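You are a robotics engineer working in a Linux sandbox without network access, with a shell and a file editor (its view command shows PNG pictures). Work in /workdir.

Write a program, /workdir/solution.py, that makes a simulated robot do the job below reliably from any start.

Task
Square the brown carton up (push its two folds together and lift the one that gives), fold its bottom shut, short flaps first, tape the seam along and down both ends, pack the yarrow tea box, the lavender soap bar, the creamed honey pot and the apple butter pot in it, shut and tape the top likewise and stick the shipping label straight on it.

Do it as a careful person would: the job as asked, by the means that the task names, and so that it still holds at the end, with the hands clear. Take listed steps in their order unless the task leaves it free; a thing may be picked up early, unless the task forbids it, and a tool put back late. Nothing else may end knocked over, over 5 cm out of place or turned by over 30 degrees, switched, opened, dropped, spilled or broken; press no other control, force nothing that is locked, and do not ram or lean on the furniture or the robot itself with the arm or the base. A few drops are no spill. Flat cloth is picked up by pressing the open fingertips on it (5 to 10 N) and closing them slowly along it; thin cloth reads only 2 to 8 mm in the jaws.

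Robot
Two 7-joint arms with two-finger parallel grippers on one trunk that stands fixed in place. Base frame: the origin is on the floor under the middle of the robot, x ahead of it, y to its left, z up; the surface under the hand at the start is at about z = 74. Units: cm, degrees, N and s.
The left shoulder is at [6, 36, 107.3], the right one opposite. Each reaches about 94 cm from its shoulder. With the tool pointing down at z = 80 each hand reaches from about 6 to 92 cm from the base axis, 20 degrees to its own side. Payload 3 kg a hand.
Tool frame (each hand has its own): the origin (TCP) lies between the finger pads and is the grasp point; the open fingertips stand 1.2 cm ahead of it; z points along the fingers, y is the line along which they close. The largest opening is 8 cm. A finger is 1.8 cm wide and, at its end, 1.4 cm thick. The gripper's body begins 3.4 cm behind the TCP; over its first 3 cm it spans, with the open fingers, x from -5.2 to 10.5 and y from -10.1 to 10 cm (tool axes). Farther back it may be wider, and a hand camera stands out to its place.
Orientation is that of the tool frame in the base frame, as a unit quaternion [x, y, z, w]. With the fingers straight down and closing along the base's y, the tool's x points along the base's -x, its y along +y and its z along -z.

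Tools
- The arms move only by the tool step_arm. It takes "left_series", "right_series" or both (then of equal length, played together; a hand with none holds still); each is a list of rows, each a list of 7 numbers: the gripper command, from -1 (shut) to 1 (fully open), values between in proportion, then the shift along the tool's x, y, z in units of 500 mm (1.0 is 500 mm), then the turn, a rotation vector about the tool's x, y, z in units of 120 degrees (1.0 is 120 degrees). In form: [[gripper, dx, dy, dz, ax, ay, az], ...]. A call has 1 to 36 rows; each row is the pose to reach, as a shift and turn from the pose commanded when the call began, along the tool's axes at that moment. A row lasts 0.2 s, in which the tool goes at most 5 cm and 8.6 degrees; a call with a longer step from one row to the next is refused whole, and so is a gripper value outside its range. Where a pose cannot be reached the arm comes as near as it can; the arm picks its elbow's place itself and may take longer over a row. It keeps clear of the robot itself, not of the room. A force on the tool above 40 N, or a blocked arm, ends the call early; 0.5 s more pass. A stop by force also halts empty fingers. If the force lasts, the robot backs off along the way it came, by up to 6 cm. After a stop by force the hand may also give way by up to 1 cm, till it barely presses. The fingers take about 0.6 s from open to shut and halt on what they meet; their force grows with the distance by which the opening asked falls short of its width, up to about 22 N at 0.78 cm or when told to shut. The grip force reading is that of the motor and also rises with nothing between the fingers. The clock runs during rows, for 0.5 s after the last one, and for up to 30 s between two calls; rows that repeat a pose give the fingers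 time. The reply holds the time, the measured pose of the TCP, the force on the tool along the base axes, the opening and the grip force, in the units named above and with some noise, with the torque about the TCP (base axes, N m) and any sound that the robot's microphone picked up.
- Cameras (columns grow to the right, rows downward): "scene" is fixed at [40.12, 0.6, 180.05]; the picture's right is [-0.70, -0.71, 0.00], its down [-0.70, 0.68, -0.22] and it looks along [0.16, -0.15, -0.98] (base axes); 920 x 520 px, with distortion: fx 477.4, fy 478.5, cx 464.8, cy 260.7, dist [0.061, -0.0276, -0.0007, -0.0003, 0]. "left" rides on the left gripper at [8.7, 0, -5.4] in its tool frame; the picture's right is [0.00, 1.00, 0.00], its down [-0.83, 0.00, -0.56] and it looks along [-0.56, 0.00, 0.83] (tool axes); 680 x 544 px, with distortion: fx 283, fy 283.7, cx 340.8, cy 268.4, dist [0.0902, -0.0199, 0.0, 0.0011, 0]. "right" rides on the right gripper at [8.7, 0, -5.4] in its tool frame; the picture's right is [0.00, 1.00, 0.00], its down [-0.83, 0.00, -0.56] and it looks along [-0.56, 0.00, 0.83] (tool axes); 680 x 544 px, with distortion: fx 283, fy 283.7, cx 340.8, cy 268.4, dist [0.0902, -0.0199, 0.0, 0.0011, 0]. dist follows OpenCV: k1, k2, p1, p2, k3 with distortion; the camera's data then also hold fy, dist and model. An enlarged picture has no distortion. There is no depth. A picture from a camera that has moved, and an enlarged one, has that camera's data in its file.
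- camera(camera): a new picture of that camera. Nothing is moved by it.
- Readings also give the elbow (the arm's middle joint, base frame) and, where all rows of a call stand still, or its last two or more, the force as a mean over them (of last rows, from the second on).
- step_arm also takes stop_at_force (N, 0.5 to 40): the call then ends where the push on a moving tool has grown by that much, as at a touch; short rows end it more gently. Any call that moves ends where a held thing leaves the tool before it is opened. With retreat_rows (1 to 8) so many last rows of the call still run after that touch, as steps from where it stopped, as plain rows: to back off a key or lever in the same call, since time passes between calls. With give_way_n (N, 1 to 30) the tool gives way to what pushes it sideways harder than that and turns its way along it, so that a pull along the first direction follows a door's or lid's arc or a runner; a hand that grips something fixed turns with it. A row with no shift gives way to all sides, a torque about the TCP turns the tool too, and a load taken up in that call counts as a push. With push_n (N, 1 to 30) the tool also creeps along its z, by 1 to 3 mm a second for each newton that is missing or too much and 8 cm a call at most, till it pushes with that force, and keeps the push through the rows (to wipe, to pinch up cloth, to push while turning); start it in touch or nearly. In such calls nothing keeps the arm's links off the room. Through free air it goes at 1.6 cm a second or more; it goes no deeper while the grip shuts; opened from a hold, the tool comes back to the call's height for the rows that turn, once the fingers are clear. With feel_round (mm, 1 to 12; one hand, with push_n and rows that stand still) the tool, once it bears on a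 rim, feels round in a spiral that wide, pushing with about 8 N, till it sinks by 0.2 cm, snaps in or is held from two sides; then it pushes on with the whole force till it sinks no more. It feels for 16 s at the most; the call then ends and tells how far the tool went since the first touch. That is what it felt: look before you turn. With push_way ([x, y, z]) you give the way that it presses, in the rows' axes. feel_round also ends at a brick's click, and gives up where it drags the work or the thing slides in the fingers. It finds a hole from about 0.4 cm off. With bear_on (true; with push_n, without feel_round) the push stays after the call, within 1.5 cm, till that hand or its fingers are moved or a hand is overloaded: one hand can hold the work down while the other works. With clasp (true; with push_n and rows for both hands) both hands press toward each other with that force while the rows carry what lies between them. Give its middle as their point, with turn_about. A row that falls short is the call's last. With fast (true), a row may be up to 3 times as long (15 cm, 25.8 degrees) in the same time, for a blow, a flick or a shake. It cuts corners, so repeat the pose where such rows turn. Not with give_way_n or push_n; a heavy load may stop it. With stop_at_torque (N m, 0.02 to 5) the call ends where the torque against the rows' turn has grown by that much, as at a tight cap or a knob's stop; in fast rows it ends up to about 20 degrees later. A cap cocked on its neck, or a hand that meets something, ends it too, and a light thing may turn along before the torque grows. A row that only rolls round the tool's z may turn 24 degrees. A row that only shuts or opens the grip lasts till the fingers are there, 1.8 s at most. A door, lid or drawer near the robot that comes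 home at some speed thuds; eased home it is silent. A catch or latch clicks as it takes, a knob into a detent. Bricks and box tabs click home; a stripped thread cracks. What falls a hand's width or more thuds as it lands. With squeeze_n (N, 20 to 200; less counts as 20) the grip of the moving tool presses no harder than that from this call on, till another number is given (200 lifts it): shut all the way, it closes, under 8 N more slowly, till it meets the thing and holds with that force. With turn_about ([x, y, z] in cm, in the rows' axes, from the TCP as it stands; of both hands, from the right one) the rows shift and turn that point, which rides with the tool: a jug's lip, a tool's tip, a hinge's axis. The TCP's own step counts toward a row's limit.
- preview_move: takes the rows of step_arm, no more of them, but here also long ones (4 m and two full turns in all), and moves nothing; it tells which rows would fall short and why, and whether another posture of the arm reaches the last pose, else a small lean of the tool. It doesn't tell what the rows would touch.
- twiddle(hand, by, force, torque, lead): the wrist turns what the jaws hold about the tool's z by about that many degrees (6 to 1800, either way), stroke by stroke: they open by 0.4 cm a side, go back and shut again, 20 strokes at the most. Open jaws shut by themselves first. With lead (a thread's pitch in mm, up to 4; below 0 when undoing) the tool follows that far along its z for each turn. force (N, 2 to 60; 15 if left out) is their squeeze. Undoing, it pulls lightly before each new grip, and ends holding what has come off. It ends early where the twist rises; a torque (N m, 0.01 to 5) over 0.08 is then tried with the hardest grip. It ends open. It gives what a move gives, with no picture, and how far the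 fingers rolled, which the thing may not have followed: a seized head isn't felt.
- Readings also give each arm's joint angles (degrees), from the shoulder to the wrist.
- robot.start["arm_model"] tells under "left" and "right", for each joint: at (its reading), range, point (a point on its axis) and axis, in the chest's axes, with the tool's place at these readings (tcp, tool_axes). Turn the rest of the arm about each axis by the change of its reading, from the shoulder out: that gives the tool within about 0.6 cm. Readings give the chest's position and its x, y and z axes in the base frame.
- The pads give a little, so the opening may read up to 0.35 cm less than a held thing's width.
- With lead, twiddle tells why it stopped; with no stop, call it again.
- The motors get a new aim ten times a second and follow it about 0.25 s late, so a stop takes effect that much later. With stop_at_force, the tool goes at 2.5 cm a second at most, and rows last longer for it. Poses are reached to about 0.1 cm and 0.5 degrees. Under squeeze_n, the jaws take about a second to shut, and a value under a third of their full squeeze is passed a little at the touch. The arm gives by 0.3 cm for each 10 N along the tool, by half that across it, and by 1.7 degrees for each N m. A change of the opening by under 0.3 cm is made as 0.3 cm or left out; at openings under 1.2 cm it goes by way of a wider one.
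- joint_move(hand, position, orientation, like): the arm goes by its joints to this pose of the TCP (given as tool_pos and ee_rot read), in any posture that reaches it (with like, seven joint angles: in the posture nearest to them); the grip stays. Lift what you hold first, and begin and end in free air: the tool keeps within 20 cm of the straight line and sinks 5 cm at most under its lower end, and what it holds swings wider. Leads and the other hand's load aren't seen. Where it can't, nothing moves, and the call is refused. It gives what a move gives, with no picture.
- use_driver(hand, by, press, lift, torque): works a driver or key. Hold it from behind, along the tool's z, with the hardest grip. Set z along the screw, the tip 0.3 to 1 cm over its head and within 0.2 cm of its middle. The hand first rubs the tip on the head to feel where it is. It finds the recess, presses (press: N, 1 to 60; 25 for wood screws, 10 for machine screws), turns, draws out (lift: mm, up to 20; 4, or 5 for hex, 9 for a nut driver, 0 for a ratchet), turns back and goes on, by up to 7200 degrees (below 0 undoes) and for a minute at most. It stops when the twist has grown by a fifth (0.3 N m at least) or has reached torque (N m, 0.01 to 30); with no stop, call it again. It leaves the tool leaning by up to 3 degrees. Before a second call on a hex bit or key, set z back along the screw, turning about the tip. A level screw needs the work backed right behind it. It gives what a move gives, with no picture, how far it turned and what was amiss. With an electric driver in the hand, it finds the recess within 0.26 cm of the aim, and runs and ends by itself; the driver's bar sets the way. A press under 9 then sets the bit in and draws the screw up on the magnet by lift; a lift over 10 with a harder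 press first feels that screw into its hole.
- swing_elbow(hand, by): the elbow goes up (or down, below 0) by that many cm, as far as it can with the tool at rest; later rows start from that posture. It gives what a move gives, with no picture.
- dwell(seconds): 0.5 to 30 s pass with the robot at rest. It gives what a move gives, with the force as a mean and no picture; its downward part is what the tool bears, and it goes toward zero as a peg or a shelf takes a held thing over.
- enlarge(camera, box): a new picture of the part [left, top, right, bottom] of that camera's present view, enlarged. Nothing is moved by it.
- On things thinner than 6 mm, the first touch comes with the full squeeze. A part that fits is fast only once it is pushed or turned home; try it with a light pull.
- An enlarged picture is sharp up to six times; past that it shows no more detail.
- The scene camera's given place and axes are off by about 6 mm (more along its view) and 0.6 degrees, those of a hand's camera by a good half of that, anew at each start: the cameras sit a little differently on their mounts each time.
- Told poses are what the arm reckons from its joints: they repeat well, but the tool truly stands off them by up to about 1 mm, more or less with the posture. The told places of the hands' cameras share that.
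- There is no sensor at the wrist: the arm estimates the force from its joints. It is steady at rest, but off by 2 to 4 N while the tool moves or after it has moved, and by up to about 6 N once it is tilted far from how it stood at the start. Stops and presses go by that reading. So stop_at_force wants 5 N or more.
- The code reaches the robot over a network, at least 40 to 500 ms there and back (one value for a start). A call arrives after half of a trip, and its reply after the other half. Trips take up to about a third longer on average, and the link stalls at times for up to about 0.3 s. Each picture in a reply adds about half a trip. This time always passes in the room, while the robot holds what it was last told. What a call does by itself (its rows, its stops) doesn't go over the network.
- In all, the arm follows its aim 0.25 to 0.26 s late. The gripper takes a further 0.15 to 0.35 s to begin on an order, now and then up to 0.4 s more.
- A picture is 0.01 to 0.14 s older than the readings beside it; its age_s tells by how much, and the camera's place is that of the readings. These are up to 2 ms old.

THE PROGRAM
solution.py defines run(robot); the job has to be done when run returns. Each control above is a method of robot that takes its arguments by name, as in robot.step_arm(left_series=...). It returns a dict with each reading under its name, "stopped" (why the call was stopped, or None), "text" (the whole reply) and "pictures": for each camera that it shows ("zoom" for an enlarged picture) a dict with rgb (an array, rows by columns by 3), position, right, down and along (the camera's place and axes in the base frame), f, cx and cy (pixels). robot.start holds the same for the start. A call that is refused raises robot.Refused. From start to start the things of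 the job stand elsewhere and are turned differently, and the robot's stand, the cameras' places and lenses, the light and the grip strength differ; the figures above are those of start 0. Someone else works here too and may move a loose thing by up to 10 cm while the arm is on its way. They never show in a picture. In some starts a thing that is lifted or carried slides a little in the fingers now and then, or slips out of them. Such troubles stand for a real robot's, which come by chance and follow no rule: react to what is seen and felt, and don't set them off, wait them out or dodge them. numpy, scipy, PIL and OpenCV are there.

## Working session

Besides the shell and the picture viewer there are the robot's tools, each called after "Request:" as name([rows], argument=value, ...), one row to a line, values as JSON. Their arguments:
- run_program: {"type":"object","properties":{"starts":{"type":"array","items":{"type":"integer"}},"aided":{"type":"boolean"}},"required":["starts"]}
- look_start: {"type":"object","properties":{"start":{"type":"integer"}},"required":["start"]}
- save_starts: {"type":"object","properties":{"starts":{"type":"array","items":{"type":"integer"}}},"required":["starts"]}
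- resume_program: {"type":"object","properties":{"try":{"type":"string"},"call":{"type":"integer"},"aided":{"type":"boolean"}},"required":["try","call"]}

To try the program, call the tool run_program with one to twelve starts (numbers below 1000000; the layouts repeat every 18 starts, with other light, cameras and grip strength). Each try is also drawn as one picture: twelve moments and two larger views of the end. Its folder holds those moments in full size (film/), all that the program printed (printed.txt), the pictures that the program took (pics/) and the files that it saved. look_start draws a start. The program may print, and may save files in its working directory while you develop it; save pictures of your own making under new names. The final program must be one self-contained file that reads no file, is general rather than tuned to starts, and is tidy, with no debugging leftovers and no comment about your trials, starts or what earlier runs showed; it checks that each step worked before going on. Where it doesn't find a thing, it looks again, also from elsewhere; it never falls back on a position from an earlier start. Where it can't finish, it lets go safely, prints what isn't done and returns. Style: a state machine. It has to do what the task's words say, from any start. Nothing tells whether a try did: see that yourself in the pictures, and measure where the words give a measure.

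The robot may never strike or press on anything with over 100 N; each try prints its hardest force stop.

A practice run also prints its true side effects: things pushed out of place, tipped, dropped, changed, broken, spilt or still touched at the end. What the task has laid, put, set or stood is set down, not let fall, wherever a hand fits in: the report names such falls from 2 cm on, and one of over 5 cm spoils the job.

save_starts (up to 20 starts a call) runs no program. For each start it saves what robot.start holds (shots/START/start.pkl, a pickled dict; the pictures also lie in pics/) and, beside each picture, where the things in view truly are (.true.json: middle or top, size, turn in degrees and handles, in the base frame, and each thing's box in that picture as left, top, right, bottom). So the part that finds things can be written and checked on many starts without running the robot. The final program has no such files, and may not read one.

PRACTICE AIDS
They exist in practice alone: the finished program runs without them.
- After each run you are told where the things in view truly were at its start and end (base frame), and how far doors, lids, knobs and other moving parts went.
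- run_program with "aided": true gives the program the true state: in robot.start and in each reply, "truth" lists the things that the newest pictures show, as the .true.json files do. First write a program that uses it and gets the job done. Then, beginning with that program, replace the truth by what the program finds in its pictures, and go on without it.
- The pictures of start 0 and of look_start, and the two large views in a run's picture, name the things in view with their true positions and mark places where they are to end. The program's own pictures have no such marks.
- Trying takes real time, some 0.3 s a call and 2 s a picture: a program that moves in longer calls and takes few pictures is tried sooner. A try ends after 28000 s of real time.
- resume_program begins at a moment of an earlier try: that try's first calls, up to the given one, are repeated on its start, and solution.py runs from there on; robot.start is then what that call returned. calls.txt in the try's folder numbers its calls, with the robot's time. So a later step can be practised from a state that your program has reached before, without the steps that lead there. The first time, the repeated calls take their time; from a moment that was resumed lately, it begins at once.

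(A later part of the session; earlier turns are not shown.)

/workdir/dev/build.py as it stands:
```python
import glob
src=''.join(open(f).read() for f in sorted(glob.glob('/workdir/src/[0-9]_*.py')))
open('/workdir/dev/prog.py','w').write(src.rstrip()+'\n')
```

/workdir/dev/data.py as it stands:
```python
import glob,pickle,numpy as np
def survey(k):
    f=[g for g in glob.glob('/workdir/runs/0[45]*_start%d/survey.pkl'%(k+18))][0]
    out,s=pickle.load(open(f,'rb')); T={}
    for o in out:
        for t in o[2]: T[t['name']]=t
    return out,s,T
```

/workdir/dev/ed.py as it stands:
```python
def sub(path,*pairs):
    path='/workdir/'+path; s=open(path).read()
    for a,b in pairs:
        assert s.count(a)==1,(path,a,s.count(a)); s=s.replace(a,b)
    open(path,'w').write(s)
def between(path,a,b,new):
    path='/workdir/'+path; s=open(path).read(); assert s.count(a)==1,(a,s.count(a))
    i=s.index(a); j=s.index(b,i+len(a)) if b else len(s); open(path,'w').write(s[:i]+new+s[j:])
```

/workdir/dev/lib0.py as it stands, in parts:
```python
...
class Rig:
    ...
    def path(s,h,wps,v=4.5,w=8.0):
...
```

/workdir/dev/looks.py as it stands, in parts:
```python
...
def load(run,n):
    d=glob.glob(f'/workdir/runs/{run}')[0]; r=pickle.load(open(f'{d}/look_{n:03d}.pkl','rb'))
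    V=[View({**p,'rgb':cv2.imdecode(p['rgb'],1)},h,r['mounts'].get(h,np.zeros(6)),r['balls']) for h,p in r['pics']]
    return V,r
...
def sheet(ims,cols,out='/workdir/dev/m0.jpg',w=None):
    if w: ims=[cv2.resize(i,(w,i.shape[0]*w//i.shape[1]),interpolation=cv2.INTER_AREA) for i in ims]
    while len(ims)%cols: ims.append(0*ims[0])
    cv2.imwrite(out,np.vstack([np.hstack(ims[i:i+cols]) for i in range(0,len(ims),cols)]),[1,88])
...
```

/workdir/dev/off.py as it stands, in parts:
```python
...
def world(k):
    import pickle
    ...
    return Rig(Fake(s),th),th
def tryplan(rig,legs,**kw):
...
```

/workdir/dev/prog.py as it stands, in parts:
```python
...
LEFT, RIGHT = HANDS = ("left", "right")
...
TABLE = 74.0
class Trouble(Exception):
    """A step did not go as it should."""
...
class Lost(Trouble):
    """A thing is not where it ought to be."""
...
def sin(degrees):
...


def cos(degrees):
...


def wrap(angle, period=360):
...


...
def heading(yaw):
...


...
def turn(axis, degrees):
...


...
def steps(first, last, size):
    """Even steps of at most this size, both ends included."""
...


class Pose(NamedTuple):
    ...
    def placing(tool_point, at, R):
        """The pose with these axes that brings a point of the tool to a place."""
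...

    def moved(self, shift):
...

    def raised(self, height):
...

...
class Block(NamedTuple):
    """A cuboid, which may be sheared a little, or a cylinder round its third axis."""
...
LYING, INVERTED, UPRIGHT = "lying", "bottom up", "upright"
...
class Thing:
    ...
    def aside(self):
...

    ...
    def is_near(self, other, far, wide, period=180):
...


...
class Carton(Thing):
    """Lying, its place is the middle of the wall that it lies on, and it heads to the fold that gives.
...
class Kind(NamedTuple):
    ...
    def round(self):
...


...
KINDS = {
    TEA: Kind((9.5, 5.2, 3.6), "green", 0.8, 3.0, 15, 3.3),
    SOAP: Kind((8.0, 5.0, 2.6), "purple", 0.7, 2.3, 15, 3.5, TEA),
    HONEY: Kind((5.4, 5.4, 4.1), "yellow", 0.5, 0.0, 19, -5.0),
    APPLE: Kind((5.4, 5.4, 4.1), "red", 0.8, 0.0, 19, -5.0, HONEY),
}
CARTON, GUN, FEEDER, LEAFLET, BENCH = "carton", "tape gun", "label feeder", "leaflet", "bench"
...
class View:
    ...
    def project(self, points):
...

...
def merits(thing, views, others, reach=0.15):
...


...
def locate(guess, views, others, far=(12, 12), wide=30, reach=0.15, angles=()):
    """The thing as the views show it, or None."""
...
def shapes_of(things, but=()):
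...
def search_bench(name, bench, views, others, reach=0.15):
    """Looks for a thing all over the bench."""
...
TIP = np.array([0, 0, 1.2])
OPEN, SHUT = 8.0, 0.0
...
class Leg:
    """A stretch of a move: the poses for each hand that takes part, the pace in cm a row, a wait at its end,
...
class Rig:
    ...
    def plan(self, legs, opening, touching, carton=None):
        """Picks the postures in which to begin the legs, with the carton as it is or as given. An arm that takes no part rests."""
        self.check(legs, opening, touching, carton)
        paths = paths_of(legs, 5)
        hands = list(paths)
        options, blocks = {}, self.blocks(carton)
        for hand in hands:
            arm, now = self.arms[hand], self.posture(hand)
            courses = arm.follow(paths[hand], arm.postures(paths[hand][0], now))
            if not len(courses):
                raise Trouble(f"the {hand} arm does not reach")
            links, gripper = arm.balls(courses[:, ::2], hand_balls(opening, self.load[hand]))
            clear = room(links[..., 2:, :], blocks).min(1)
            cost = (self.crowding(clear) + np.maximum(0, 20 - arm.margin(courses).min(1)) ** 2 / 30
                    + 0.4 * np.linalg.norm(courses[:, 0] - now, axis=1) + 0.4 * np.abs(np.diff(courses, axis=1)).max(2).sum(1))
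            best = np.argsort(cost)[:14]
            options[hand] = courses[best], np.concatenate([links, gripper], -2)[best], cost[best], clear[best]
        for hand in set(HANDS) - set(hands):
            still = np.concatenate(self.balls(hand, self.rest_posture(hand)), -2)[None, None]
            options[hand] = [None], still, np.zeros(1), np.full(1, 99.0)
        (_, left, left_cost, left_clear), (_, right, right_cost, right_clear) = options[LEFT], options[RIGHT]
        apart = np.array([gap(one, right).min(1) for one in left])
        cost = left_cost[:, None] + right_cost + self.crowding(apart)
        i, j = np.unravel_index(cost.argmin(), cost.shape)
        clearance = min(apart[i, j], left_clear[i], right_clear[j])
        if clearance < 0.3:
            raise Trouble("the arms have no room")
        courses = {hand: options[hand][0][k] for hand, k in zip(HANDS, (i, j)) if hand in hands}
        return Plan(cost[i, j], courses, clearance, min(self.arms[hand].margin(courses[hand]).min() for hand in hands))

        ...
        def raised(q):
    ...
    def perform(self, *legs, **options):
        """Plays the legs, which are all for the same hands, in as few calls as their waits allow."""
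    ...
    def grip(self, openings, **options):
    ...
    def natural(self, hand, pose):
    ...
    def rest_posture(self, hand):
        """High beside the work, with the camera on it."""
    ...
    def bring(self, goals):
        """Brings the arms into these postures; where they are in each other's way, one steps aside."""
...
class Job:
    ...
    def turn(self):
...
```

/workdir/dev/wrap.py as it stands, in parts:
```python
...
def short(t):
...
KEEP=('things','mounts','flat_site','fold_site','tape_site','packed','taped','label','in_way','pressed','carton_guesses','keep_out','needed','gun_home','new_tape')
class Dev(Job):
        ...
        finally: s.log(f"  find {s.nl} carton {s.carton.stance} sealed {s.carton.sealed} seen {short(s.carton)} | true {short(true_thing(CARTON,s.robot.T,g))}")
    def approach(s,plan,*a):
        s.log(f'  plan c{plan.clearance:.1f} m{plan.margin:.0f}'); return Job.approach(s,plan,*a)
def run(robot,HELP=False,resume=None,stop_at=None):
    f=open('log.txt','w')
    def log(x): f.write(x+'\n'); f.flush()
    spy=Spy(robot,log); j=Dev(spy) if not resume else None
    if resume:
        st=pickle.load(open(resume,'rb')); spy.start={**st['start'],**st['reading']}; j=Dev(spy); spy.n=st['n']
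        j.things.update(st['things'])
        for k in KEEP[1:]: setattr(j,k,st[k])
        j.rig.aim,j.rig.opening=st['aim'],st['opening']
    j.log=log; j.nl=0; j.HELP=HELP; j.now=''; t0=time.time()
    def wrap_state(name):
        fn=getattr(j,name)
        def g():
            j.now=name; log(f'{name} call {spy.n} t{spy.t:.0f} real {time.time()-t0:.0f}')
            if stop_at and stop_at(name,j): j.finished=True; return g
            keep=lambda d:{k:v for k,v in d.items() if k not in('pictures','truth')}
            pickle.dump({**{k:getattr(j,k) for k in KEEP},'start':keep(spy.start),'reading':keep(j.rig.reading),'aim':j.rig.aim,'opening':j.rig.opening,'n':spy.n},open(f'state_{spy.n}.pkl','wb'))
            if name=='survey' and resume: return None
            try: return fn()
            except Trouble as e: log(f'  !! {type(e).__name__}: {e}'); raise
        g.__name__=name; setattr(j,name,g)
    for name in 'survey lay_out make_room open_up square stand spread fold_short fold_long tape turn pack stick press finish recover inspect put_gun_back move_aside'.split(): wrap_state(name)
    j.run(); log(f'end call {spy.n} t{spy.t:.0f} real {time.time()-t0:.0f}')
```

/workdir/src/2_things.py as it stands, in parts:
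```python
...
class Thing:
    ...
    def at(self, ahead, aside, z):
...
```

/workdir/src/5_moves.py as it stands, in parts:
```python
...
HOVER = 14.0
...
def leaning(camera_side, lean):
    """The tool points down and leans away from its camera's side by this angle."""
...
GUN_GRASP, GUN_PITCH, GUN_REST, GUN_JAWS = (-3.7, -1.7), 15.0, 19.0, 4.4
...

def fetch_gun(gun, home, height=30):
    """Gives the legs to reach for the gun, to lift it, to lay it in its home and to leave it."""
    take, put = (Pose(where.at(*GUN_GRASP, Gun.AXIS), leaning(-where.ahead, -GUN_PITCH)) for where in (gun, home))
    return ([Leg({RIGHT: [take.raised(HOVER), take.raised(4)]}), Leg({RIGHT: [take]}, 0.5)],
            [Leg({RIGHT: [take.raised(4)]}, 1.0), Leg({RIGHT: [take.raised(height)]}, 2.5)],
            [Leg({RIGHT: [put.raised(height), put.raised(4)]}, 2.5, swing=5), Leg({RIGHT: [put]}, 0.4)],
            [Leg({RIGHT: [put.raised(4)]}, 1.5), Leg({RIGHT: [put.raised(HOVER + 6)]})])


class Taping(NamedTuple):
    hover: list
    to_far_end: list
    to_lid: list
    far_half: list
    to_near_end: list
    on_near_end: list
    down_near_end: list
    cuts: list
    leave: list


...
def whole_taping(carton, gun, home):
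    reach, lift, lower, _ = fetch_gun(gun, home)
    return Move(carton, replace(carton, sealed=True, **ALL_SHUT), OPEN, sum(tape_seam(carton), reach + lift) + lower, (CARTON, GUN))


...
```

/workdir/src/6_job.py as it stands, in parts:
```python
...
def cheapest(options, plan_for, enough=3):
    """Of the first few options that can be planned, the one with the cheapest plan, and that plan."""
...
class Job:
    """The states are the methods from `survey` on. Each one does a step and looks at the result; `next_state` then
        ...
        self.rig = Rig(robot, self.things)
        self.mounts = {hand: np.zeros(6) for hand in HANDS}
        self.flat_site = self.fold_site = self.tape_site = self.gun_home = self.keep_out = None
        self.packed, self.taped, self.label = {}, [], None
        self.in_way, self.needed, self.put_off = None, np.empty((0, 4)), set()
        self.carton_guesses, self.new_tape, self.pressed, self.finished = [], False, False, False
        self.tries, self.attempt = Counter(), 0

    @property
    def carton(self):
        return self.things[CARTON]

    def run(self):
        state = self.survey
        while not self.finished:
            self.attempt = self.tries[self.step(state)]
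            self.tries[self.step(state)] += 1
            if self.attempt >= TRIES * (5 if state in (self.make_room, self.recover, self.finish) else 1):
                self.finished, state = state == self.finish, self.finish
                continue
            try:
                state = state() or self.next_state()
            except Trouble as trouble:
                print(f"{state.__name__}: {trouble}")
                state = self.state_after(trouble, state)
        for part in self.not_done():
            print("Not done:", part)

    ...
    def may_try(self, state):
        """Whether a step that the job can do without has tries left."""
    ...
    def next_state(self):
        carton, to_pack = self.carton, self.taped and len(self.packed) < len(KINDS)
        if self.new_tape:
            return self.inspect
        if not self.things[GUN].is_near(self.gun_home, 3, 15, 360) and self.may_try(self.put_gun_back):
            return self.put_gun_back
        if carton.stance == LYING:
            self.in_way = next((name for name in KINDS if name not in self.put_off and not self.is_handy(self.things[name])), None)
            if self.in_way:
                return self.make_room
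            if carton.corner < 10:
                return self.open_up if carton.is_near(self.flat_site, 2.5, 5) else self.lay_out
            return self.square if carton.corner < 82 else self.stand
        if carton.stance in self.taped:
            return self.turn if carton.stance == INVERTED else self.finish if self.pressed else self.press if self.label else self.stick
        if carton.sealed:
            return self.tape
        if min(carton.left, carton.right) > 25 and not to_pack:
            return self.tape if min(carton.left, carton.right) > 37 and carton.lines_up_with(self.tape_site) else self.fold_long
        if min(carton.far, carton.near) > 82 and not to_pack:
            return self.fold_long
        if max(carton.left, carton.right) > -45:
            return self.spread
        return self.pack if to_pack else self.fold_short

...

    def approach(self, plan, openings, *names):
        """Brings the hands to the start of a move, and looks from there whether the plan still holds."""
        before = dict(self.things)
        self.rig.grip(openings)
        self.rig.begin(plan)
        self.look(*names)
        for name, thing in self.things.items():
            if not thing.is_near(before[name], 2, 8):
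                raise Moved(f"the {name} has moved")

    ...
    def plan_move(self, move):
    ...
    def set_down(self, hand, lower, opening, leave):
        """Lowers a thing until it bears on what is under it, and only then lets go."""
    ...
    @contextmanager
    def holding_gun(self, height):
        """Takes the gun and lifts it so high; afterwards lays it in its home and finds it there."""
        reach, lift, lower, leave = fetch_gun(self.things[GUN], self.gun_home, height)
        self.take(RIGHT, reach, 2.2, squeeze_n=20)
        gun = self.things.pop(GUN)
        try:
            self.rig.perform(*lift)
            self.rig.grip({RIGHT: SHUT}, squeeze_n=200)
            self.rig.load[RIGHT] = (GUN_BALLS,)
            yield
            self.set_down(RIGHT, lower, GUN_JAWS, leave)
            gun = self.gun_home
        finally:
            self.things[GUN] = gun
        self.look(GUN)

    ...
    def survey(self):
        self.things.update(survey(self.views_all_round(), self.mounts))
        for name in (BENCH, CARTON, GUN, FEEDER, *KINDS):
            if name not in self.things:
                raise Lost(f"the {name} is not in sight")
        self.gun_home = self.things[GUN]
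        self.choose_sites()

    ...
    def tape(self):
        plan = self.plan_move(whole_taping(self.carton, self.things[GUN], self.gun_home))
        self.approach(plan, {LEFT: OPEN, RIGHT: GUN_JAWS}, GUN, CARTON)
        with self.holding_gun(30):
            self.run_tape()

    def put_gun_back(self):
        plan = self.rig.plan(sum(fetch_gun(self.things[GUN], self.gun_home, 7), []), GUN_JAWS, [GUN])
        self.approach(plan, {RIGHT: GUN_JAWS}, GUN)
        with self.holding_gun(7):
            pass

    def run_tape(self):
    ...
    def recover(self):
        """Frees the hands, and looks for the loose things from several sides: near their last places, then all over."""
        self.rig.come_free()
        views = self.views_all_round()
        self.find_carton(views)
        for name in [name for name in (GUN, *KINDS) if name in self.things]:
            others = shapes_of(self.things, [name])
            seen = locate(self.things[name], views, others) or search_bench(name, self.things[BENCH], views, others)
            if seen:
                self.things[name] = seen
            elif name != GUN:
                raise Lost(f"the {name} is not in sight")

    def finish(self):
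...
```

View /workdir/dev/m0.jpg

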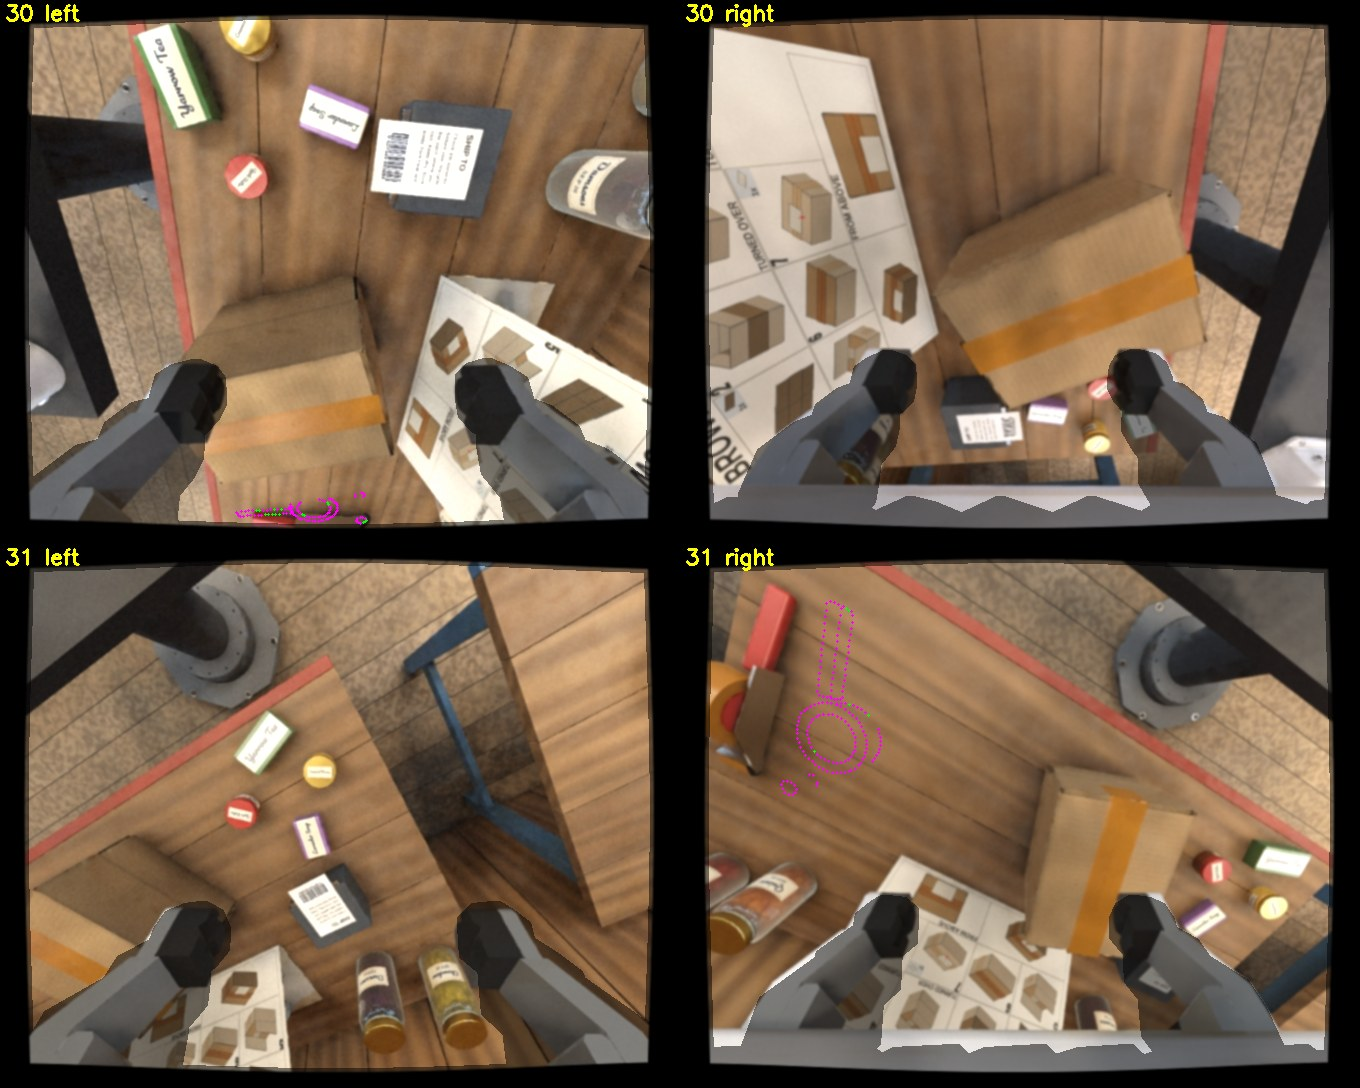

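```bash
cd /workdir; cat > dev/gp.py <<'EOF'
import sys; sys.path.insert(0,'/workdir/dev')
from looks import *
ims=[]
for run,n,roll,h,p in (('064_start81',22,180,2.7,3.7),('064_start81',24,180,2.7,3.7),('065_start84',59,90,4.6,6.8),('065_start84',31,90,4.6,6.8)):
    V,r=load(run,n); t=r['T'].get('red tape gun') or t; v=V[1]
    A=turn(Z,t['yaw'])@turn(Y,-p)@turn(X,roll); c=np.array(t['centre'])
    U,W=np.meshgrid(np.arange(-17,17,.05),np.arange(8,-8,-.05))
    px=v.project(c+np.dstack([U,W,0*U-2.85])@A.T)[0].astype(np.float32)
    im=cv2.remap((cv2.cvtColor(v.lab,cv2.COLOR_Lab2BGR)*255).clip(0,255).astype(np.uint8),px,None,cv2.INTER_CUBIC)
    for u in range(-16,17,2):
        for w in range(-6,8,2): cv2.circle(im,(int((u+17)*20),int((8-w)*20)),3 if u==0 and w==0 else 1,(255,0,0),-1)
    ims.append(im)
sheet(ims,2)
EOF
python3 dev/gp.py
```

```text
(no output)
```

View /workdir/dev/m0.jpg

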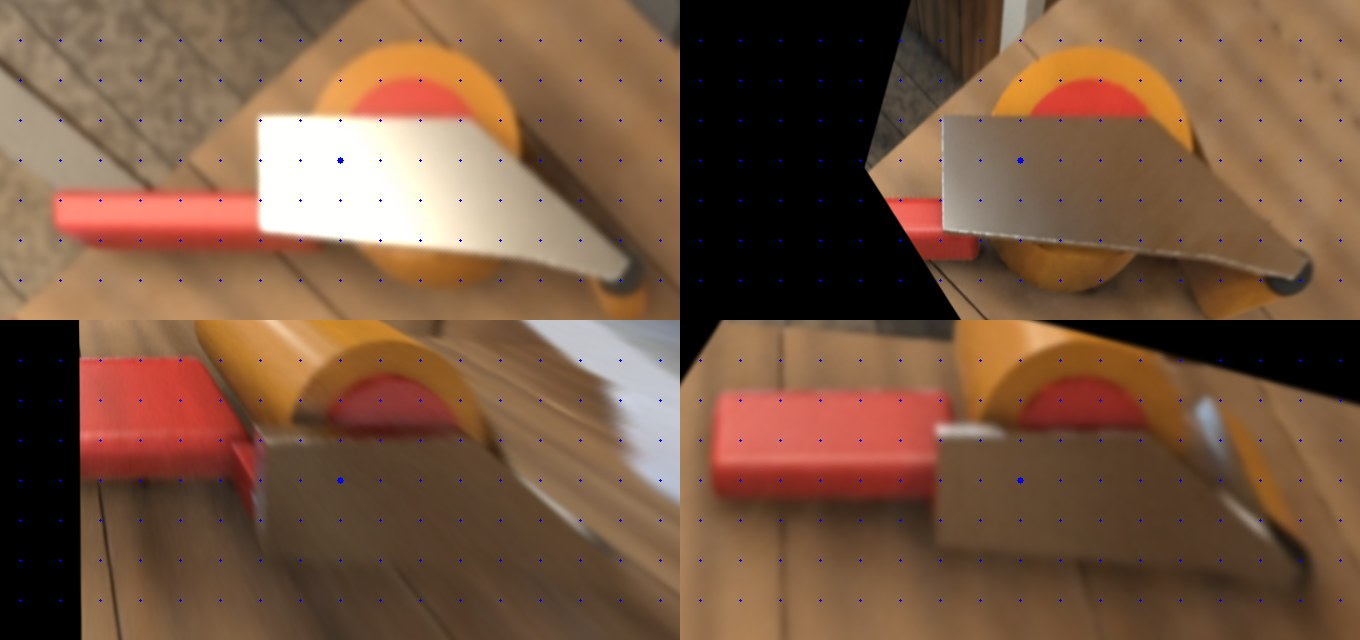

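```bash
cd /workdir/dev; cp -r ../src /tmp/src_before_gun; python3 - <<'EOF'
from ed import *
between('src/2_things.py','@dataclass(frozen=True)\nclass Gun(Thing):','@dataclass(frozen=True)\nclass Leaflet','''@dataclass(frozen=True)
class Gun(Thing):
    """Heads from its handle to its roller. It lies on its side plate, unless a fall has rolled it over."""
    roll: int = 0
    PLAIN = 0.42
    ON_EDGE, FLIPPED = 90, 180
    RESTS = {0: (2.9, 0), ON_EDGE: (4.6, 6.8), FLIPPED: (2.7, 3.7)}  # the height of its middle, and its handle's dip

    def part(self, middle, size=(0, 0, 0), round=False):
        height, dip = self.RESTS[self.roll]
        axes = turn(Z, self.yaw) @ turn(Y, -dip) @ turn(X, self.roll)
        return Block(self.at(0, 0, TABLE + height) + axes @ middle, axes, np.array(size) / 2, round)

    def on_handle(self, ahead):
        return self.part((ahead, -1.7, 0)).centre

    def blocks(self):
        return [self.part((-8.9, -1.7, 0), (13.0, 2.0, 3.0)), self.part((3.5, 0.85, 0), (10.9, 10.9, 4.8), True),
                self.part((14.0, -4.9, 0), (2.4, 2.4, 5.2), True)]

    def shapes(self):
        hub, plate = self.part((3.5, 0.85, 0), (7.6, 7.6, 4.9), True), self.part((1.25, -0.7, -2.75), (10.5, 5.8, 0.3))
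        return self.blocks() + [hub] + [plate] * (self.roll > 0)

    def tint(self):
        hub = [self.part((ahead, aside, 2.4)).centre for ahead, aside in product((1.8, 5.2), (-0.9, 2.6))]
        return "red", np.array([self.on_handle(ahead) for ahead in (-14, -11, -8, -5)] + hub * (self.roll == 0))


''')
EOF
cat ed.py; sed -n 195,235p ../src/2_things.py; grep -n 'Gun.AXIS\|GUN_GRASP' ../src/*.py *.py | head
```

```text
def sub(path,*pairs):
    path='/workdir/'+path; s=open(path).read()
    for a,b in pairs:
        assert s.count(a)==1,(path,a,s.count(a)); s=s.replace(a,b)
    open(path,'w').write(s)
def between(path,a,b,new):
    path='/workdir/'+path; s=open(path).read(); assert s.count(a)==1,(a,s.count(a))
    i=s.index(a); j=s.index(b,i+len(a)) if b else len(s); open(path,'w').write(s[:i]+new+s[j:])
        return [Block.standing(self.place, self.yaw, (self.LENGTH, self.WIDTH, 0.1), self.z - 0.1)]

    def tint(self):
        return "white", self.spots((-4.5, -1.5, 1.5, 4.5), (-3.3, 3.3), self.z)


@dataclass(frozen=True)
class Feeder(Label):
    """The feeder with the label on it; its place is the label's."""

    def blocks(self):
        return super().blocks() + [Block.standing(self.at(2.6, 0, 0), self.yaw, (11.8, 12.0, 7.4))]


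@dataclass(frozen=True)
class Gun(Thing):
    """Heads from its handle to its roller. It lies on its side plate, unless a fall has rolled it over."""
    roll: int = 0
    PLAIN = 0.42
    ON_EDGE, FLIPPED = 90, 180
    RESTS = {0: (2.9, 0), ON_EDGE: (4.6, 6.8), FLIPPED: (2.7, 3.7)}  # the height of its middle, and its handle's dip

    def part(self, middle, size=(0, 0, 0), round=False):
        height, dip = self.RESTS[self.roll]
        axes = turn(Z, self.yaw) @ turn(Y, -dip) @ turn(X, self.roll)
        return Block(self.at(0, 0, TABLE + height) + axes @ middle, axes, np.array(size) / 2, round)

    def on_handle(self, ahead):
        return self.part((ahead, -1.7, 0)).centre

    def blocks(self):
        return [self.part((-8.9, -1.7, 0), (13.0, 2.0, 3.0)), self.part((3.5, 0.85, 0), (10.9, 10.9, 4.8), True),
                self.part((14.0, -4.9, 0), (2.4, 2.4, 5.2), True)]

    def shapes(self):
        hub, plate = self.part((3.5, 0.85, 0), (7.6, 7.6, 4.9), True), self.part((1.25, -0.7, -2.75), (10.5, 5.8, 0.3))
        return self.blocks() + [hub] + [plate] * (self.roll > 0)

    def tint(self):
        hub = [self.part((ahead, aside, 2.4)).centre for ahead, aside in product((1.8, 5.2), (-0.9, 2.6))]
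        return "red", np.array([self.on_handle(ahead) for ahead in (-14, -11, -8, -5)] + hub * (self.roll == 0))
../src/5_moves.py:222:GUN_GRASP, GUN_PITCH, GUN_REST, GUN_JAWS = (-3.7, -1.7), 15.0, 19.0, 4.4
../src/5_moves.py:229:    take, put = (Pose(where.at(*GUN_GRASP, Gun.AXIS), leaning(-where.ahead, -GUN_PITCH)) for where in (gun, home))
prog.py:1303:GUN_GRASP, GUN_PITCH, GUN_REST, GUN_JAWS = (-3.7, -1.7), 15.0, 19.0, 4.4
prog.py:1310:    take, put = (Pose(where.at(*GUN_GRASP, Gun.AXIS), leaning(-where.ahead, -GUN_PITCH)) for where in (gun, home))
```

```bash
cd /workdir/dev; python3 - <<'EOF'
from ed import *
sub('src/5_moves.py',('GUN_JAWS = (-3.7, -1.7), 15.0','GUN_JAWS = -3.7, 15.0'),
('    reach, lift, lower, _ = fetch_gun(gun, home)\n','    reach, lift, lower, _ = fetch_gun(gun, home, carton)\n'))
between('src/5_moves.py','def fetch_gun(','class Taping','''def fetch_gun(gun, home, carton=None):
    """Gives the legs to reach for the gun, to lift it, to lay it in its home and to leave it.
    Only for a carton is it lifted high, and then well away from the bench's end."""
    take, put = (Pose(where.on_handle(GUN_GRASP), leaning(-where.ahead, -GUN_PITCH)) for where in (gun, home))
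    way_up = [put.raised(6)]
    if carton:
        inward = put.moved(np.clip((carton.y - home.y - 26) / 2, 0, 12) * Y)
        way_up = [inward.raised(6), inward.raised(carton.lid + 11 - TABLE)]
    return ([Leg({RIGHT: [take.raised(HOVER), take.raised(4)]}), Leg({RIGHT: [take]}, 0.5)],
            [Leg({RIGHT: [take.raised(4)]}, 1.0), Leg({RIGHT: way_up}, 2.5, swing=5)],
            [Leg({RIGHT: way_up[::-1] + [put.raised(4)]}, 2.5, swing=5), Leg({RIGHT: [put]}, 0.4)],
            [Leg({RIGHT: [put.raised(4)]}, 1.5), Leg({RIGHT: [put.raised(HOVER + 6)]})])


def tip_gun(gun, yaw):
    """The shut fingers push the top of the roll toward the bench's middle, until the gun goes from its edge onto a side."""
    def pads(across, height):
        spot = gun.blocks()[1].centre + across * np.sign(gun.aside[1]) * gun.aside + (3 + height) * Z
        return Pose.placing(TIP, spot, leaning(-heading(yaw), 0))

    return [Leg({RIGHT: [pads(-6, HOVER), pads(-6, 4)]}), Leg({RIGHT: [pads(-6, 0)]}, 1.0),
            Leg({RIGHT: [pads(3, 0)]}, 0.5), Leg({RIGHT: [pads(3, HOVER)]})]


def flip_gun(gun, goal, side, way_round):
    """The gun is lifted by its handle's end until it hangs, swung so that it leans the other way, and laid down with its
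    roller dragging. Its roller is on the camera's side (1) first, or last (-1). Gives the legs as `fetch_gun` does."""
    grasp, length, sweep = -13.4, 28.6, way_round * ((way_round * (goal.yaw - gun.yaw) + 180) % 360)

    def hand(place, share):
        return Pose(place, leaning(side * heading(gun.yaw + share * sweep), side * 25 * (1 - 2 * share)))

    def laying(lean, drag):
        ahead, up = length * (1 - sin(lean)) + 2.9 * cos(lean) + drag, length * cos(lean) + 2.9 * (sin(lean) - 1)
        return hand(goal.on_handle(grasp) + ahead * goal.ahead + up * Z, 1)

    take, put, hanging = hand(gun.on_handle(grasp) + 0.3 * Z, 0), laying(90, 0), (np.array([(0, 2.5, 17, 8), (0, -3, 25, 4)]),)
    lifted, above = take.raised(length + 2), laying(22, 11).raised(2.5)
    over = [hand(lifted.p + share * (above.p - lifted.p), share) for share in steps(0, 1, 0.125)]
    return ([Leg({RIGHT: [take.raised(HOVER), take.raised(4)]}), Leg({RIGHT: [take]}, 0.5)],
            [Leg({RIGHT: [lifted]}, 1.0), Leg({RIGHT: over}, 1.5, swing=4, load=hanging)],
            [Leg({RIGHT: [laying(lean, (90 - lean) / 20) for lean in steps(22, 85, 7)]}, 1.0), Leg({RIGHT: [put]}, 0.4)],
            [Leg({RIGHT: [put.raised(4)]}, 1.5), Leg({RIGHT: [put.raised(HOVER + 6)]})])


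''')
sub('src/6_job.py',
('''        if not self.things[GUN].is_near(self.gun_home, 3, 15, 360) and self.may_try(self.put_gun_back):
            return self.put_gun_back
''','''        tend_gun = {Gun.ON_EDGE: self.tip_gun, Gun.FLIPPED: self.flip_gun}.get(self.gun.roll, self.put_gun_back)
        if (self.gun.roll or not self.gun.is_near(self.gun_home, 3, 15, 360)) and self.may_try(tend_gun):
            return tend_gun
'''),
('''    def run(self):
''','''    @property
    def gun(self):
        return self.things[GUN]

    def run(self):
'''),
('''    def approach(self, plan''','''    def find_gun(self, views=()):
        """Looks down on the gun's end of the bench, and finds the gun there whichever way it lies."""
        views, others = list(views), shapes_of(self.things, [GUN])
        for place, yaw in (((-4, -8, 0), 0), ((0, 8, 0), -60)):
            pose = Pose(self.gun_home.place + place + 110 * Z, leaning(-heading(yaw), 20))
            self.rig.bring({RIGHT: self.rig.natural(RIGHT, pose), LEFT: self.rig.rest_posture(LEFT)})
            views += self.views()
        fits = [locate(replace(self.gun_home, roll=roll), views, others, (24, 30), 180) for roll in Gun.RESTS]
        self.things[GUN] = max(filter(None, fits), key=lambda fit: merits(fit, views, others).mean(), default=self.gun)

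    def approach(self, plan'''),
('''    def holding_gun(self, height):
        """Takes the gun and lifts it so high; afterwards lays it in its home and finds it there."""
        reach, lift, lower, leave = fetch_gun(self.things[GUN], self.gun_home, height)
''','''    def holding_gun(self, carton=None):
        """Takes the gun and lifts it, for a carton if one is given; afterwards lays it in its home and finds it there."""
        reach, lift, lower, leave = fetch_gun(self.gun, self.gun_home, carton)
'''),
('''        plan = self.plan_move(whole_taping(self.carton, self.things[GUN], self.gun_home))''','''        if self.gun.roll:
            raise Trouble("the tape gun lies the wrong way up")
        plan = self.plan_move(whole_taping(self.carton, self.gun, self.gun_home))'''),
('self.holding_gun(30)','self.holding_gun(self.carton)'),
('''        plan = self.rig.plan(sum(fetch_gun(self.things[GUN], self.gun_home, 7), []), GUN_JAWS, [GUN])
        self.approach(plan, {RIGHT: GUN_JAWS}, GUN)
        with self.holding_gun(7):
            pass
''','''        plan = self.rig.plan(sum(fetch_gun(self.gun, self.gun_home), []), GUN_JAWS, [GUN])
        self.approach(plan, {RIGHT: GUN_JAWS}, GUN)
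        with self.holding_gun():
            pass

    def tip_gun(self):
        turned, plan = cheapest((0, 180, 90, -90), lambda by: self.rig.plan(tip_gun(self.gun, self.gun.yaw + by), SHUT, [GUN]))
        self.approach(plan, {RIGHT: SHUT}, GUN)
        self.rig.perform(*tip_gun(self.gun, self.gun.yaw + turned))
        self.rig.grip({RIGHT: OPEN})
        self.find_gun()

    def flip_gun(self):
        goals = [self.gun_home.put(self.gun_home.at(-5, 6, 0), yaw=self.gun_home.yaw + by) for by in (0, -30)]
        way, plan = cheapest(product(goals, (1, -1), (1, -1)),
                             lambda way: self.rig.plan(sum(flip_gun(self.gun, *way), []), GUN_JAWS, [GUN]), 8)
        self.approach(plan, {RIGHT: GUN_JAWS}, GUN)
        reach, lift, lower, leave = flip_gun(self.gun, *way)
        self.take(RIGHT, reach, 2.2, squeeze_n=20)
        self.rig.perform(*lift)
        self.set_down(RIGHT, lower, GUN_JAWS, leave)
        self.things[GUN] = way[0]
        self.find_gun()
'''),
('''        for name in [name for name in (GUN, *KINDS) if name in self.things]:
            others = shapes_of(self.things, [name])
            seen = locate(self.things[name], views, others) or search_bench(name, self.things[BENCH], views, others)
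            if seen:
                self.things[name] = seen
            elif name != GUN:
                raise Lost(f"the {name} is not in sight")
''','''        for name in [name for name in KINDS if name in self.things]:
            others = shapes_of(self.things, [name])
            seen = locate(self.things[name], views, others) or search_bench(name, self.things[BENCH], views, others)
            if not seen:
                raise Lost(f"the {name} is not in sight")
            self.things[name] = seen
        self.find_gun()
'''),
('''    def find_gun(self, views=()):''','''    def find_gun(self):'''),
('views, others = list(views), shapes_of(self.things, [GUN])','views, others = [], shapes_of(self.things, [GUN])'),
('self.gun_home = self.things[GUN]','self.gun_home = self.gun'),
)
sub('dev/wrap.py',("put_gun_back move_aside'","put_gun_back move_aside tip_gun flip_gun'"),
("    def approach(s,plan,*a):\n        s.log(f'  plan","    def find_gun(s):\n        t0=time.time(); Job.find_gun(s); t=s.robot.T.get('red tape gun',{}); s.log(f\"  gun {s.nl} seen {short(s.gun)} roll {s.gun.roll} | true {t.get('centre')} {t.get('yaw')} tilt {t.get('tilt')} | {time.time()-t0:.0f}s\")\n    def approach(s,plan,*a):\n        s.log(f'  plan"),
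("        j.things.update(st['things'])\n        for k in KEEP[1:]: setattr(j,k,st[k])","        j.things.update(st['things'])\n        for k in KEEP[1:]: setattr(j,k,st[k])\n        if first: j.next_state=lambda f=j.next_state,q=[first]:getattr(j,q.pop()) if q else f()"),
("resume=None,stop_at=None):","resume=None,stop_at=None,first=None):"))
EOF
cd /workdir; python3 dev/build.py; cat dev/off.py | head -30; cat > dev/gt.py <<'EOF'
import sys; sys.path.insert(0,'/workdir/dev')
from looks import *
for run,ns in (('064_start81',(22,)),('064_start81',(24,)),('064_start81',(21,)),('065_start84',(59,)),('065_start84',(30,31)),('055_start55',(49,)),('055_start55',(52,)),('055_start55',(60,)),('064_start74',(1,2))):
    try: L=[load(run,n) for n in ns]
    except Exception as e: print(run,ns,e); continue
    V=sum((l[0] for l in L),[]); r=L[-1][1]; t=r['T'].get('red tape gun',{}); g=r['things'].get(GUN,Gun(60,-65,10)); o=shapes_of(r['things'],[GUN]); t0=time.time()
    F=[locate(replace(g,roll=k),V,o,(24,30),180) for k in Gun.RESTS]
    print(run,ns,t.get('centre'),t.get('yaw'),t.get('tilt'),[f and (short(f),round(merits(f,V,o).mean(),2),len(merits(f,V,o))) for f in F],round(time.time()-t0))
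EOF
python3 dev/gt.py
```

```text
import sys,time; sys.path.insert(0,'/workdir/dev')
import build
from prog import *
from data import survey as load_survey
class Fake:
    Refused=RuntimeError
    def __init__(s,start): s.start=start
def world(k):
    import pickle
    out,s,T=load_survey(k); th=pickle.load(open(f'/workdir/dev/worlds/world{k}.pkl','rb'))[0]; g=T['red tape gun']
    th[BENCH]=Bench(g['centre'][0]-23.6,g['centre'][1]+99,0)
    return Rig(Fake(s),th),th
def tryplan(rig,legs,**kw):
    try: p=rig.plan(legs,**kw)
    except Trouble as e: return None,str(e).replace('the ','')
    m=min(rig.arms[h].margin(c).min() for h,c in p.courses.items())
    return p,f'c{p.clearance:.0f} m{m:.0f}'
def deg(q): return np.degrees(q).round().astype(int).tolist()
064_start81 (22,) [62.6, -75.9, 76.7] 44.0 176 [None, None, ('62.5 -75.8 44.4', np.float64(0.58), 201)] 2
064_start81 (24,) [62.6, -75.9, 76.7] 44.0 176 [None, None, None] 1
064_start81 (21,) [65.4, -64.6, 76.9] 10.0 0 [('65.4 -64.5 10.4', np.float64(0.86), 155), None, None] 2
065_start84 (59,) [63.3, -82.9, 78.6] 1.0 90 [None, ('63.2 -82.8 -0.1', np.float64(0.67), 172), None] 2
065_start84 (30, 31) None None None [None, None, None] 5
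055_start55 (49,) [61.7, -65.0, 78.6] 24.0 90 [None, ('62.0 -65.0 23.2', np.float64(0.53), 203), None] 2
055_start55 (52,) None None None [None, ('62.0 -64.9 23.8', np.float64(0.49), 182), None] 2
055_start55 (60,) [61.7, -65.0, 78.6] 24.0 90 [None, ('62.0 -65.0 23.3', np.float64(0.53), 203), None] 2
064_start74 (1, 2) None None None [('60.3 -69.4 10.2', np.float64(0.52), 359), None, None] 4
```

```bash
cd /workdir; cat > dev/gq.py <<'EOF'
import sys; sys.path.insert(0,'/workdir/dev')
from off import *
for k,site in ((5,(62,-17)),(8,(49,-29)),(10,(57,-21)),(15,(62,-13))):
    rig,th=world(k); home=th[GUN]; th[CARTON]=Carton(*site,20,INVERTED,90,41,90,41,90)
    for n in KINDS: th.pop(n)
    for dx,dy,yaw in ((-3,-11,44),(0,0,-30),(3,5,10),(-5,0,120)):
        g=th[GUN]=Gun(home.x+dx,home.y+dy,yaw,180); goals=[home.put(home.at(-5,6,0),yaw=10+by) for by in (0,-30)]
        r=[tryplan(rig,sum(flip_gun(g,*w),[]),opening=GUN_JAWS,touching=[GUN])[1][-12:] for w in product(goals,(1,-1),(1,-1))]
        g=th[GUN]=replace(g,roll=90)
        print(k,(round(g.x),round(g.y),yaw),[x.replace('es not reach','-') for x in r],[tryplan(rig,tip_gun(g,yaw+by),opening=0,touching=[GUN])[1][-12:].replace('es not reach','-') for by in(0,180,90,-90)])
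EOF
time python3 dev/gq.py
```

```text
5 (72, -76, 44) ['c15 m5', '-', 'c15 m4', '-', '-', '-', '-', '-'] ['-', '-', '-', '-']
5 (75, -65, -30) ['-', 'c15 m13', 'c15 m13', '-', '-', 'c13 m13', 'c11 m13', '-'] ['c15 m6', 'c15 m6', 'c15 m6', 'c15 m6']
5 (78, -60, 10) ['c12 m13', '-', 'c15 m14', '-', 'c10 m10', 'c14 m5', 'c15 m13', '-'] ['-', '-', '-', '-']
5 (70, -65, 120) ['-', '-', '-', '-', '-', '-', '-', '-'] ['c15 m48', 'c15 m48', 'c11 m19', 'c15 m48']
8 (57, -80, 44) ['c15 m27', '-', 'c15 m13', 'c6 m12', 'c15 m17', '-', 'c15 m17', '-'] ['c14 m32', 'c15 m28', 'c14 m32', 'c15 m32']
8 (60, -69, -30) ['-', 'c14 m22', 'c15 m16', 'c15 m6', '-', 'c12 m14', 'c14 m19', '-'] ['c15 m54', 'c15 m31', 'c15 m54', 'c15 m34']
8 (63, -64, 10) ['c11 m26', 'c15 m12', 'c15 m15', 'c11 m11', 'c4 m12', 'c7 m4', 'c15 m19', '-'] ['c15 m46', 'c15 m18', 'c15 m46', 'c14 m46']
8 (55, -69, 120) ['-', '-', '-', '-', '-', '-', '-', '-'] ['c15 m40', 'c15 m45', 'c15 m24', 'c15 m45']
10 (57, -66, 44) ['c10 m14', '-', 'c14 m14', 'c10 m4', 'c5 m7', '-', 'c16 m6', '-'] ['c14 m52', 'c15 m20', 'c14 m51', 'c14 m52']
10 (60, -55, -30) ['-', 'c14 m11', 'c15 m13', 'have no room', '-', 'c15 m4', 'c15 m6', '-'] ['c15 m58', 'c15 m37', 'c15 m58', 'c15 m20']
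10 (63, -50, 10) ['c7 m8', 'c15 m6', 'c15 m14', 'c7 m4', 'c5 m4', '-', 'c15 m7', '-'] ['c12 m60', 'c14 m25', 'c12 m60', 'c12 m51']
10 (55, -55, 120) ['c8 m14', '-', 'c14 m14', 'c7 m4', 'c5 m7', '-', 'c16 m7', '-'] ['c10 m30', 'c10 m30', 'c8 m23', 'c10 m30']
15 (73, -81, 44) ['et is in way', 'et is in way', '-', '-', '-', '-', '-', '-'] ['-', '-', '-', '-']
15 (76, -70, -30) ['et is in way', 'et is in way', '-', 'et is in way', '-', '-', '-', '-'] ['-', '-', '-', '-']
15 (79, -65, 10) ['et is in way', 'et is in way', '-', 'et is in way', '-', '-', '-', '-'] ['-', '-', '-', '-']
15 (71, -70, 120) ['et is in way', 'et is in way', '-', 'et is in way', '-', '-', '-', '-'] ['c15 m41', 'c15 m42', 'c14 m21', 'c15 m42']
real	0m10.206s
user	0m10.287s
sys	0m0.084s
```

```bash
cd /workdir/dev; python3 - <<'EOF'
from ed import *
sub('src/5_moves.py',('def tip_gun(gun, yaw):','def tip_gun(gun, turned, lean):'),('return Pose.placing(TIP, spot, leaning(-heading(yaw), 0))\n\n    return [Leg({RIGHT: [pads(-6','return Pose.placing(TIP, spot, leaning(-heading(gun.yaw + turned), lean))\n\n    return [Leg({RIGHT: [pads(-6'),
('lifted, above = take.raised(length + 2), laying(22, 11).raised(2.5)','lifted, above = take.moved((length + 2) * Z + 0.4 * (put.p - take.p)), laying(22, 9).raised(2.5)'))
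sub('src/6_job.py',('''        turned, plan = cheapest((0, 180, 90, -90), lambda by: self.rig.plan(tip_gun(self.gun, self.gun.yaw + by), SHUT, [GUN]))
''','''        hold, plan = cheapest(product((0, 180), (0, -25, 30)), lambda hold: self.rig.plan(tip_gun(self.gun, *hold), SHUT, [GUN]))
'''),('tip_gun(self.gun, self.gun.yaw + turned)','tip_gun(self.gun, *hold)'),
('goals = [self.gun_home.put(self.gun_home.at(-5, 6, 0), yaw=self.gun_home.yaw + by) for by in (0, -30)]','home = self.gun_home\n        goals = [home.put(home.at(-6, aside, 0), yaw=home.yaw + by) for aside, by in ((6, 0), (6, -30), (0, -15))]'))
sub('dev/gq.py',("goals=[home.put(home.at(-5,6,0),yaw=10+by) for by in (0,-30)]","goals=[home.put(home.at(-6, aside, 0), yaw=home.yaw + by) for aside, by in ((6, 0), (6, -30), (0, -15))]"),("tip_gun(g,yaw+by)","tip_gun(g,*by)"),("for by in(0,180,90,-90)","for by in product((0,180),(0,-25,30))"),("[x.replace('es not reach','-') for x in r]","' '.join(x.replace('es not reach','-').replace('et is in way','L').replace(' ','') for x in r)"))
EOF
cd /workdir; python3 dev/gq.py; cat > solution.py <<'EOF'
import sys; sys.path.insert(0,'/workdir/dev')
import wrap
def run(robot): wrap.run(robot,resume='/workdir/runs/064_start81/state_108.pkl',first='recover',stop_at=lambda n,j:n=='tape')
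EOF
```

```text
5 (72, -76, 44) c15m30 - c15m20 - c9m19 - c15m24 - c15m9 - c14m7 - ['-', '-', '-', '-', '-', '-']
5 (75, -65, -30) - c15m26 c8m23 - - c15m21 c8m24 - - c15m9 c15m7 - ['c15 m6', 'c14 m47', '-', 'c15 m6', '-', 'c14 m47']
5 (78, -60, 10) c12m18 c14m21 c15m22 - c11m16 c14m13 c15m24 - c16m7 - c15m7 - ['-', 'c14 m32', '-', '-', '-', 'c14 m16']
5 (70, -65, 120) - - - - - - - - - - - - ['c15 m48', 'c15 m15', 'c15 m42', 'c15 m48', 'c15 m43', '-']
8 (57, -80, 44) c16m27 - c15m12 c10m16 c16m15 - c15m16 - c15m28 - c15m27 c9m3 ['c14 m32', 'c14 m35', 'c14 m23', 'c15 m28', 'c10 m23', 'c14 m34']
8 (60, -69, -30) - c14m23 c15m14 c15m9 - c12m14 c15m18 - - c14m15 c15m19 c1m3 ['c15 m54', 'c14 m38', '-', 'c15 m31', 'c15 m13', 'c14 m29']
8 (63, -64, 10) c11m27 c15m8 c15m14 c11m15 c5m11 c5m6 c15m18 - c11m27 c14m13 c15m19 c11m3 ['c15 m46', 'c14 m45', '-', 'c15 m18', 'c15 m5', 'c13 m23']
8 (55, -69, 120) - - - - - - - - - - - - ['c15 m40', 'c16 m42', 'c8 m19', 'c15 m45', 'c9 m28', 'c15 m50']
10 (57, -66, 44) c10m13 - c14m13 c10m7 c6m5 - c16m5 - c10m14 - c14m14 - ['c14 m52', 'c14 m49', 'c14 m46', 'c15 m20', 'c8 m26', 'c14 m42']
10 (60, -55, -30) - c13m12 c15m13 c7m4 - c6m5 c15m5 - - c13m10 c14m14 - ['c15 m58', 'c7 m29', 'c15 m35', 'c15 m37', 'c16 m39', 'c7 m21']
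10 (63, -50, 10) c7m8 c13m12 c15m13 c7m7 c5m2 - c15m5 - c7m8 c12m3 c14m14 - ['c12 m60', 'c8 m34', 'c14 m26', 'c14 m25', 'c15 m19', 'c13 m36']
10 (55, -55, 120) c8m13 - c15m13 c7m6 c6m5 - c16m5 - c8m14 - c14m14 - ['c10 m30', 'c15 m44', 'c12 m21', 'c10 m30', 'c9 m21', 'c15 m51']
15 (73, -81, 44) L L c15m16 - c14m15 - c14m14 - - - - - ['-', '-', '-', '-', '-', '-']
15 (76, -70, -30) L L c15m15 - - c14m17 c15m17 - - - - - ['-', 'c14 m40', '-', '-', '-', 'c15 m41']
15 (79, -65, 10) L L c15m17 - c17m12 c14m11 c15m17 - - - - - ['-', 'c14 m21', '-', '-', '-', 'c14 m11']
15 (71, -70, 120) L L - - - - - - - - - - ['c15 m41', '-', 'c15 m40', 'c15 m42', 'c15 m43', '-']
```

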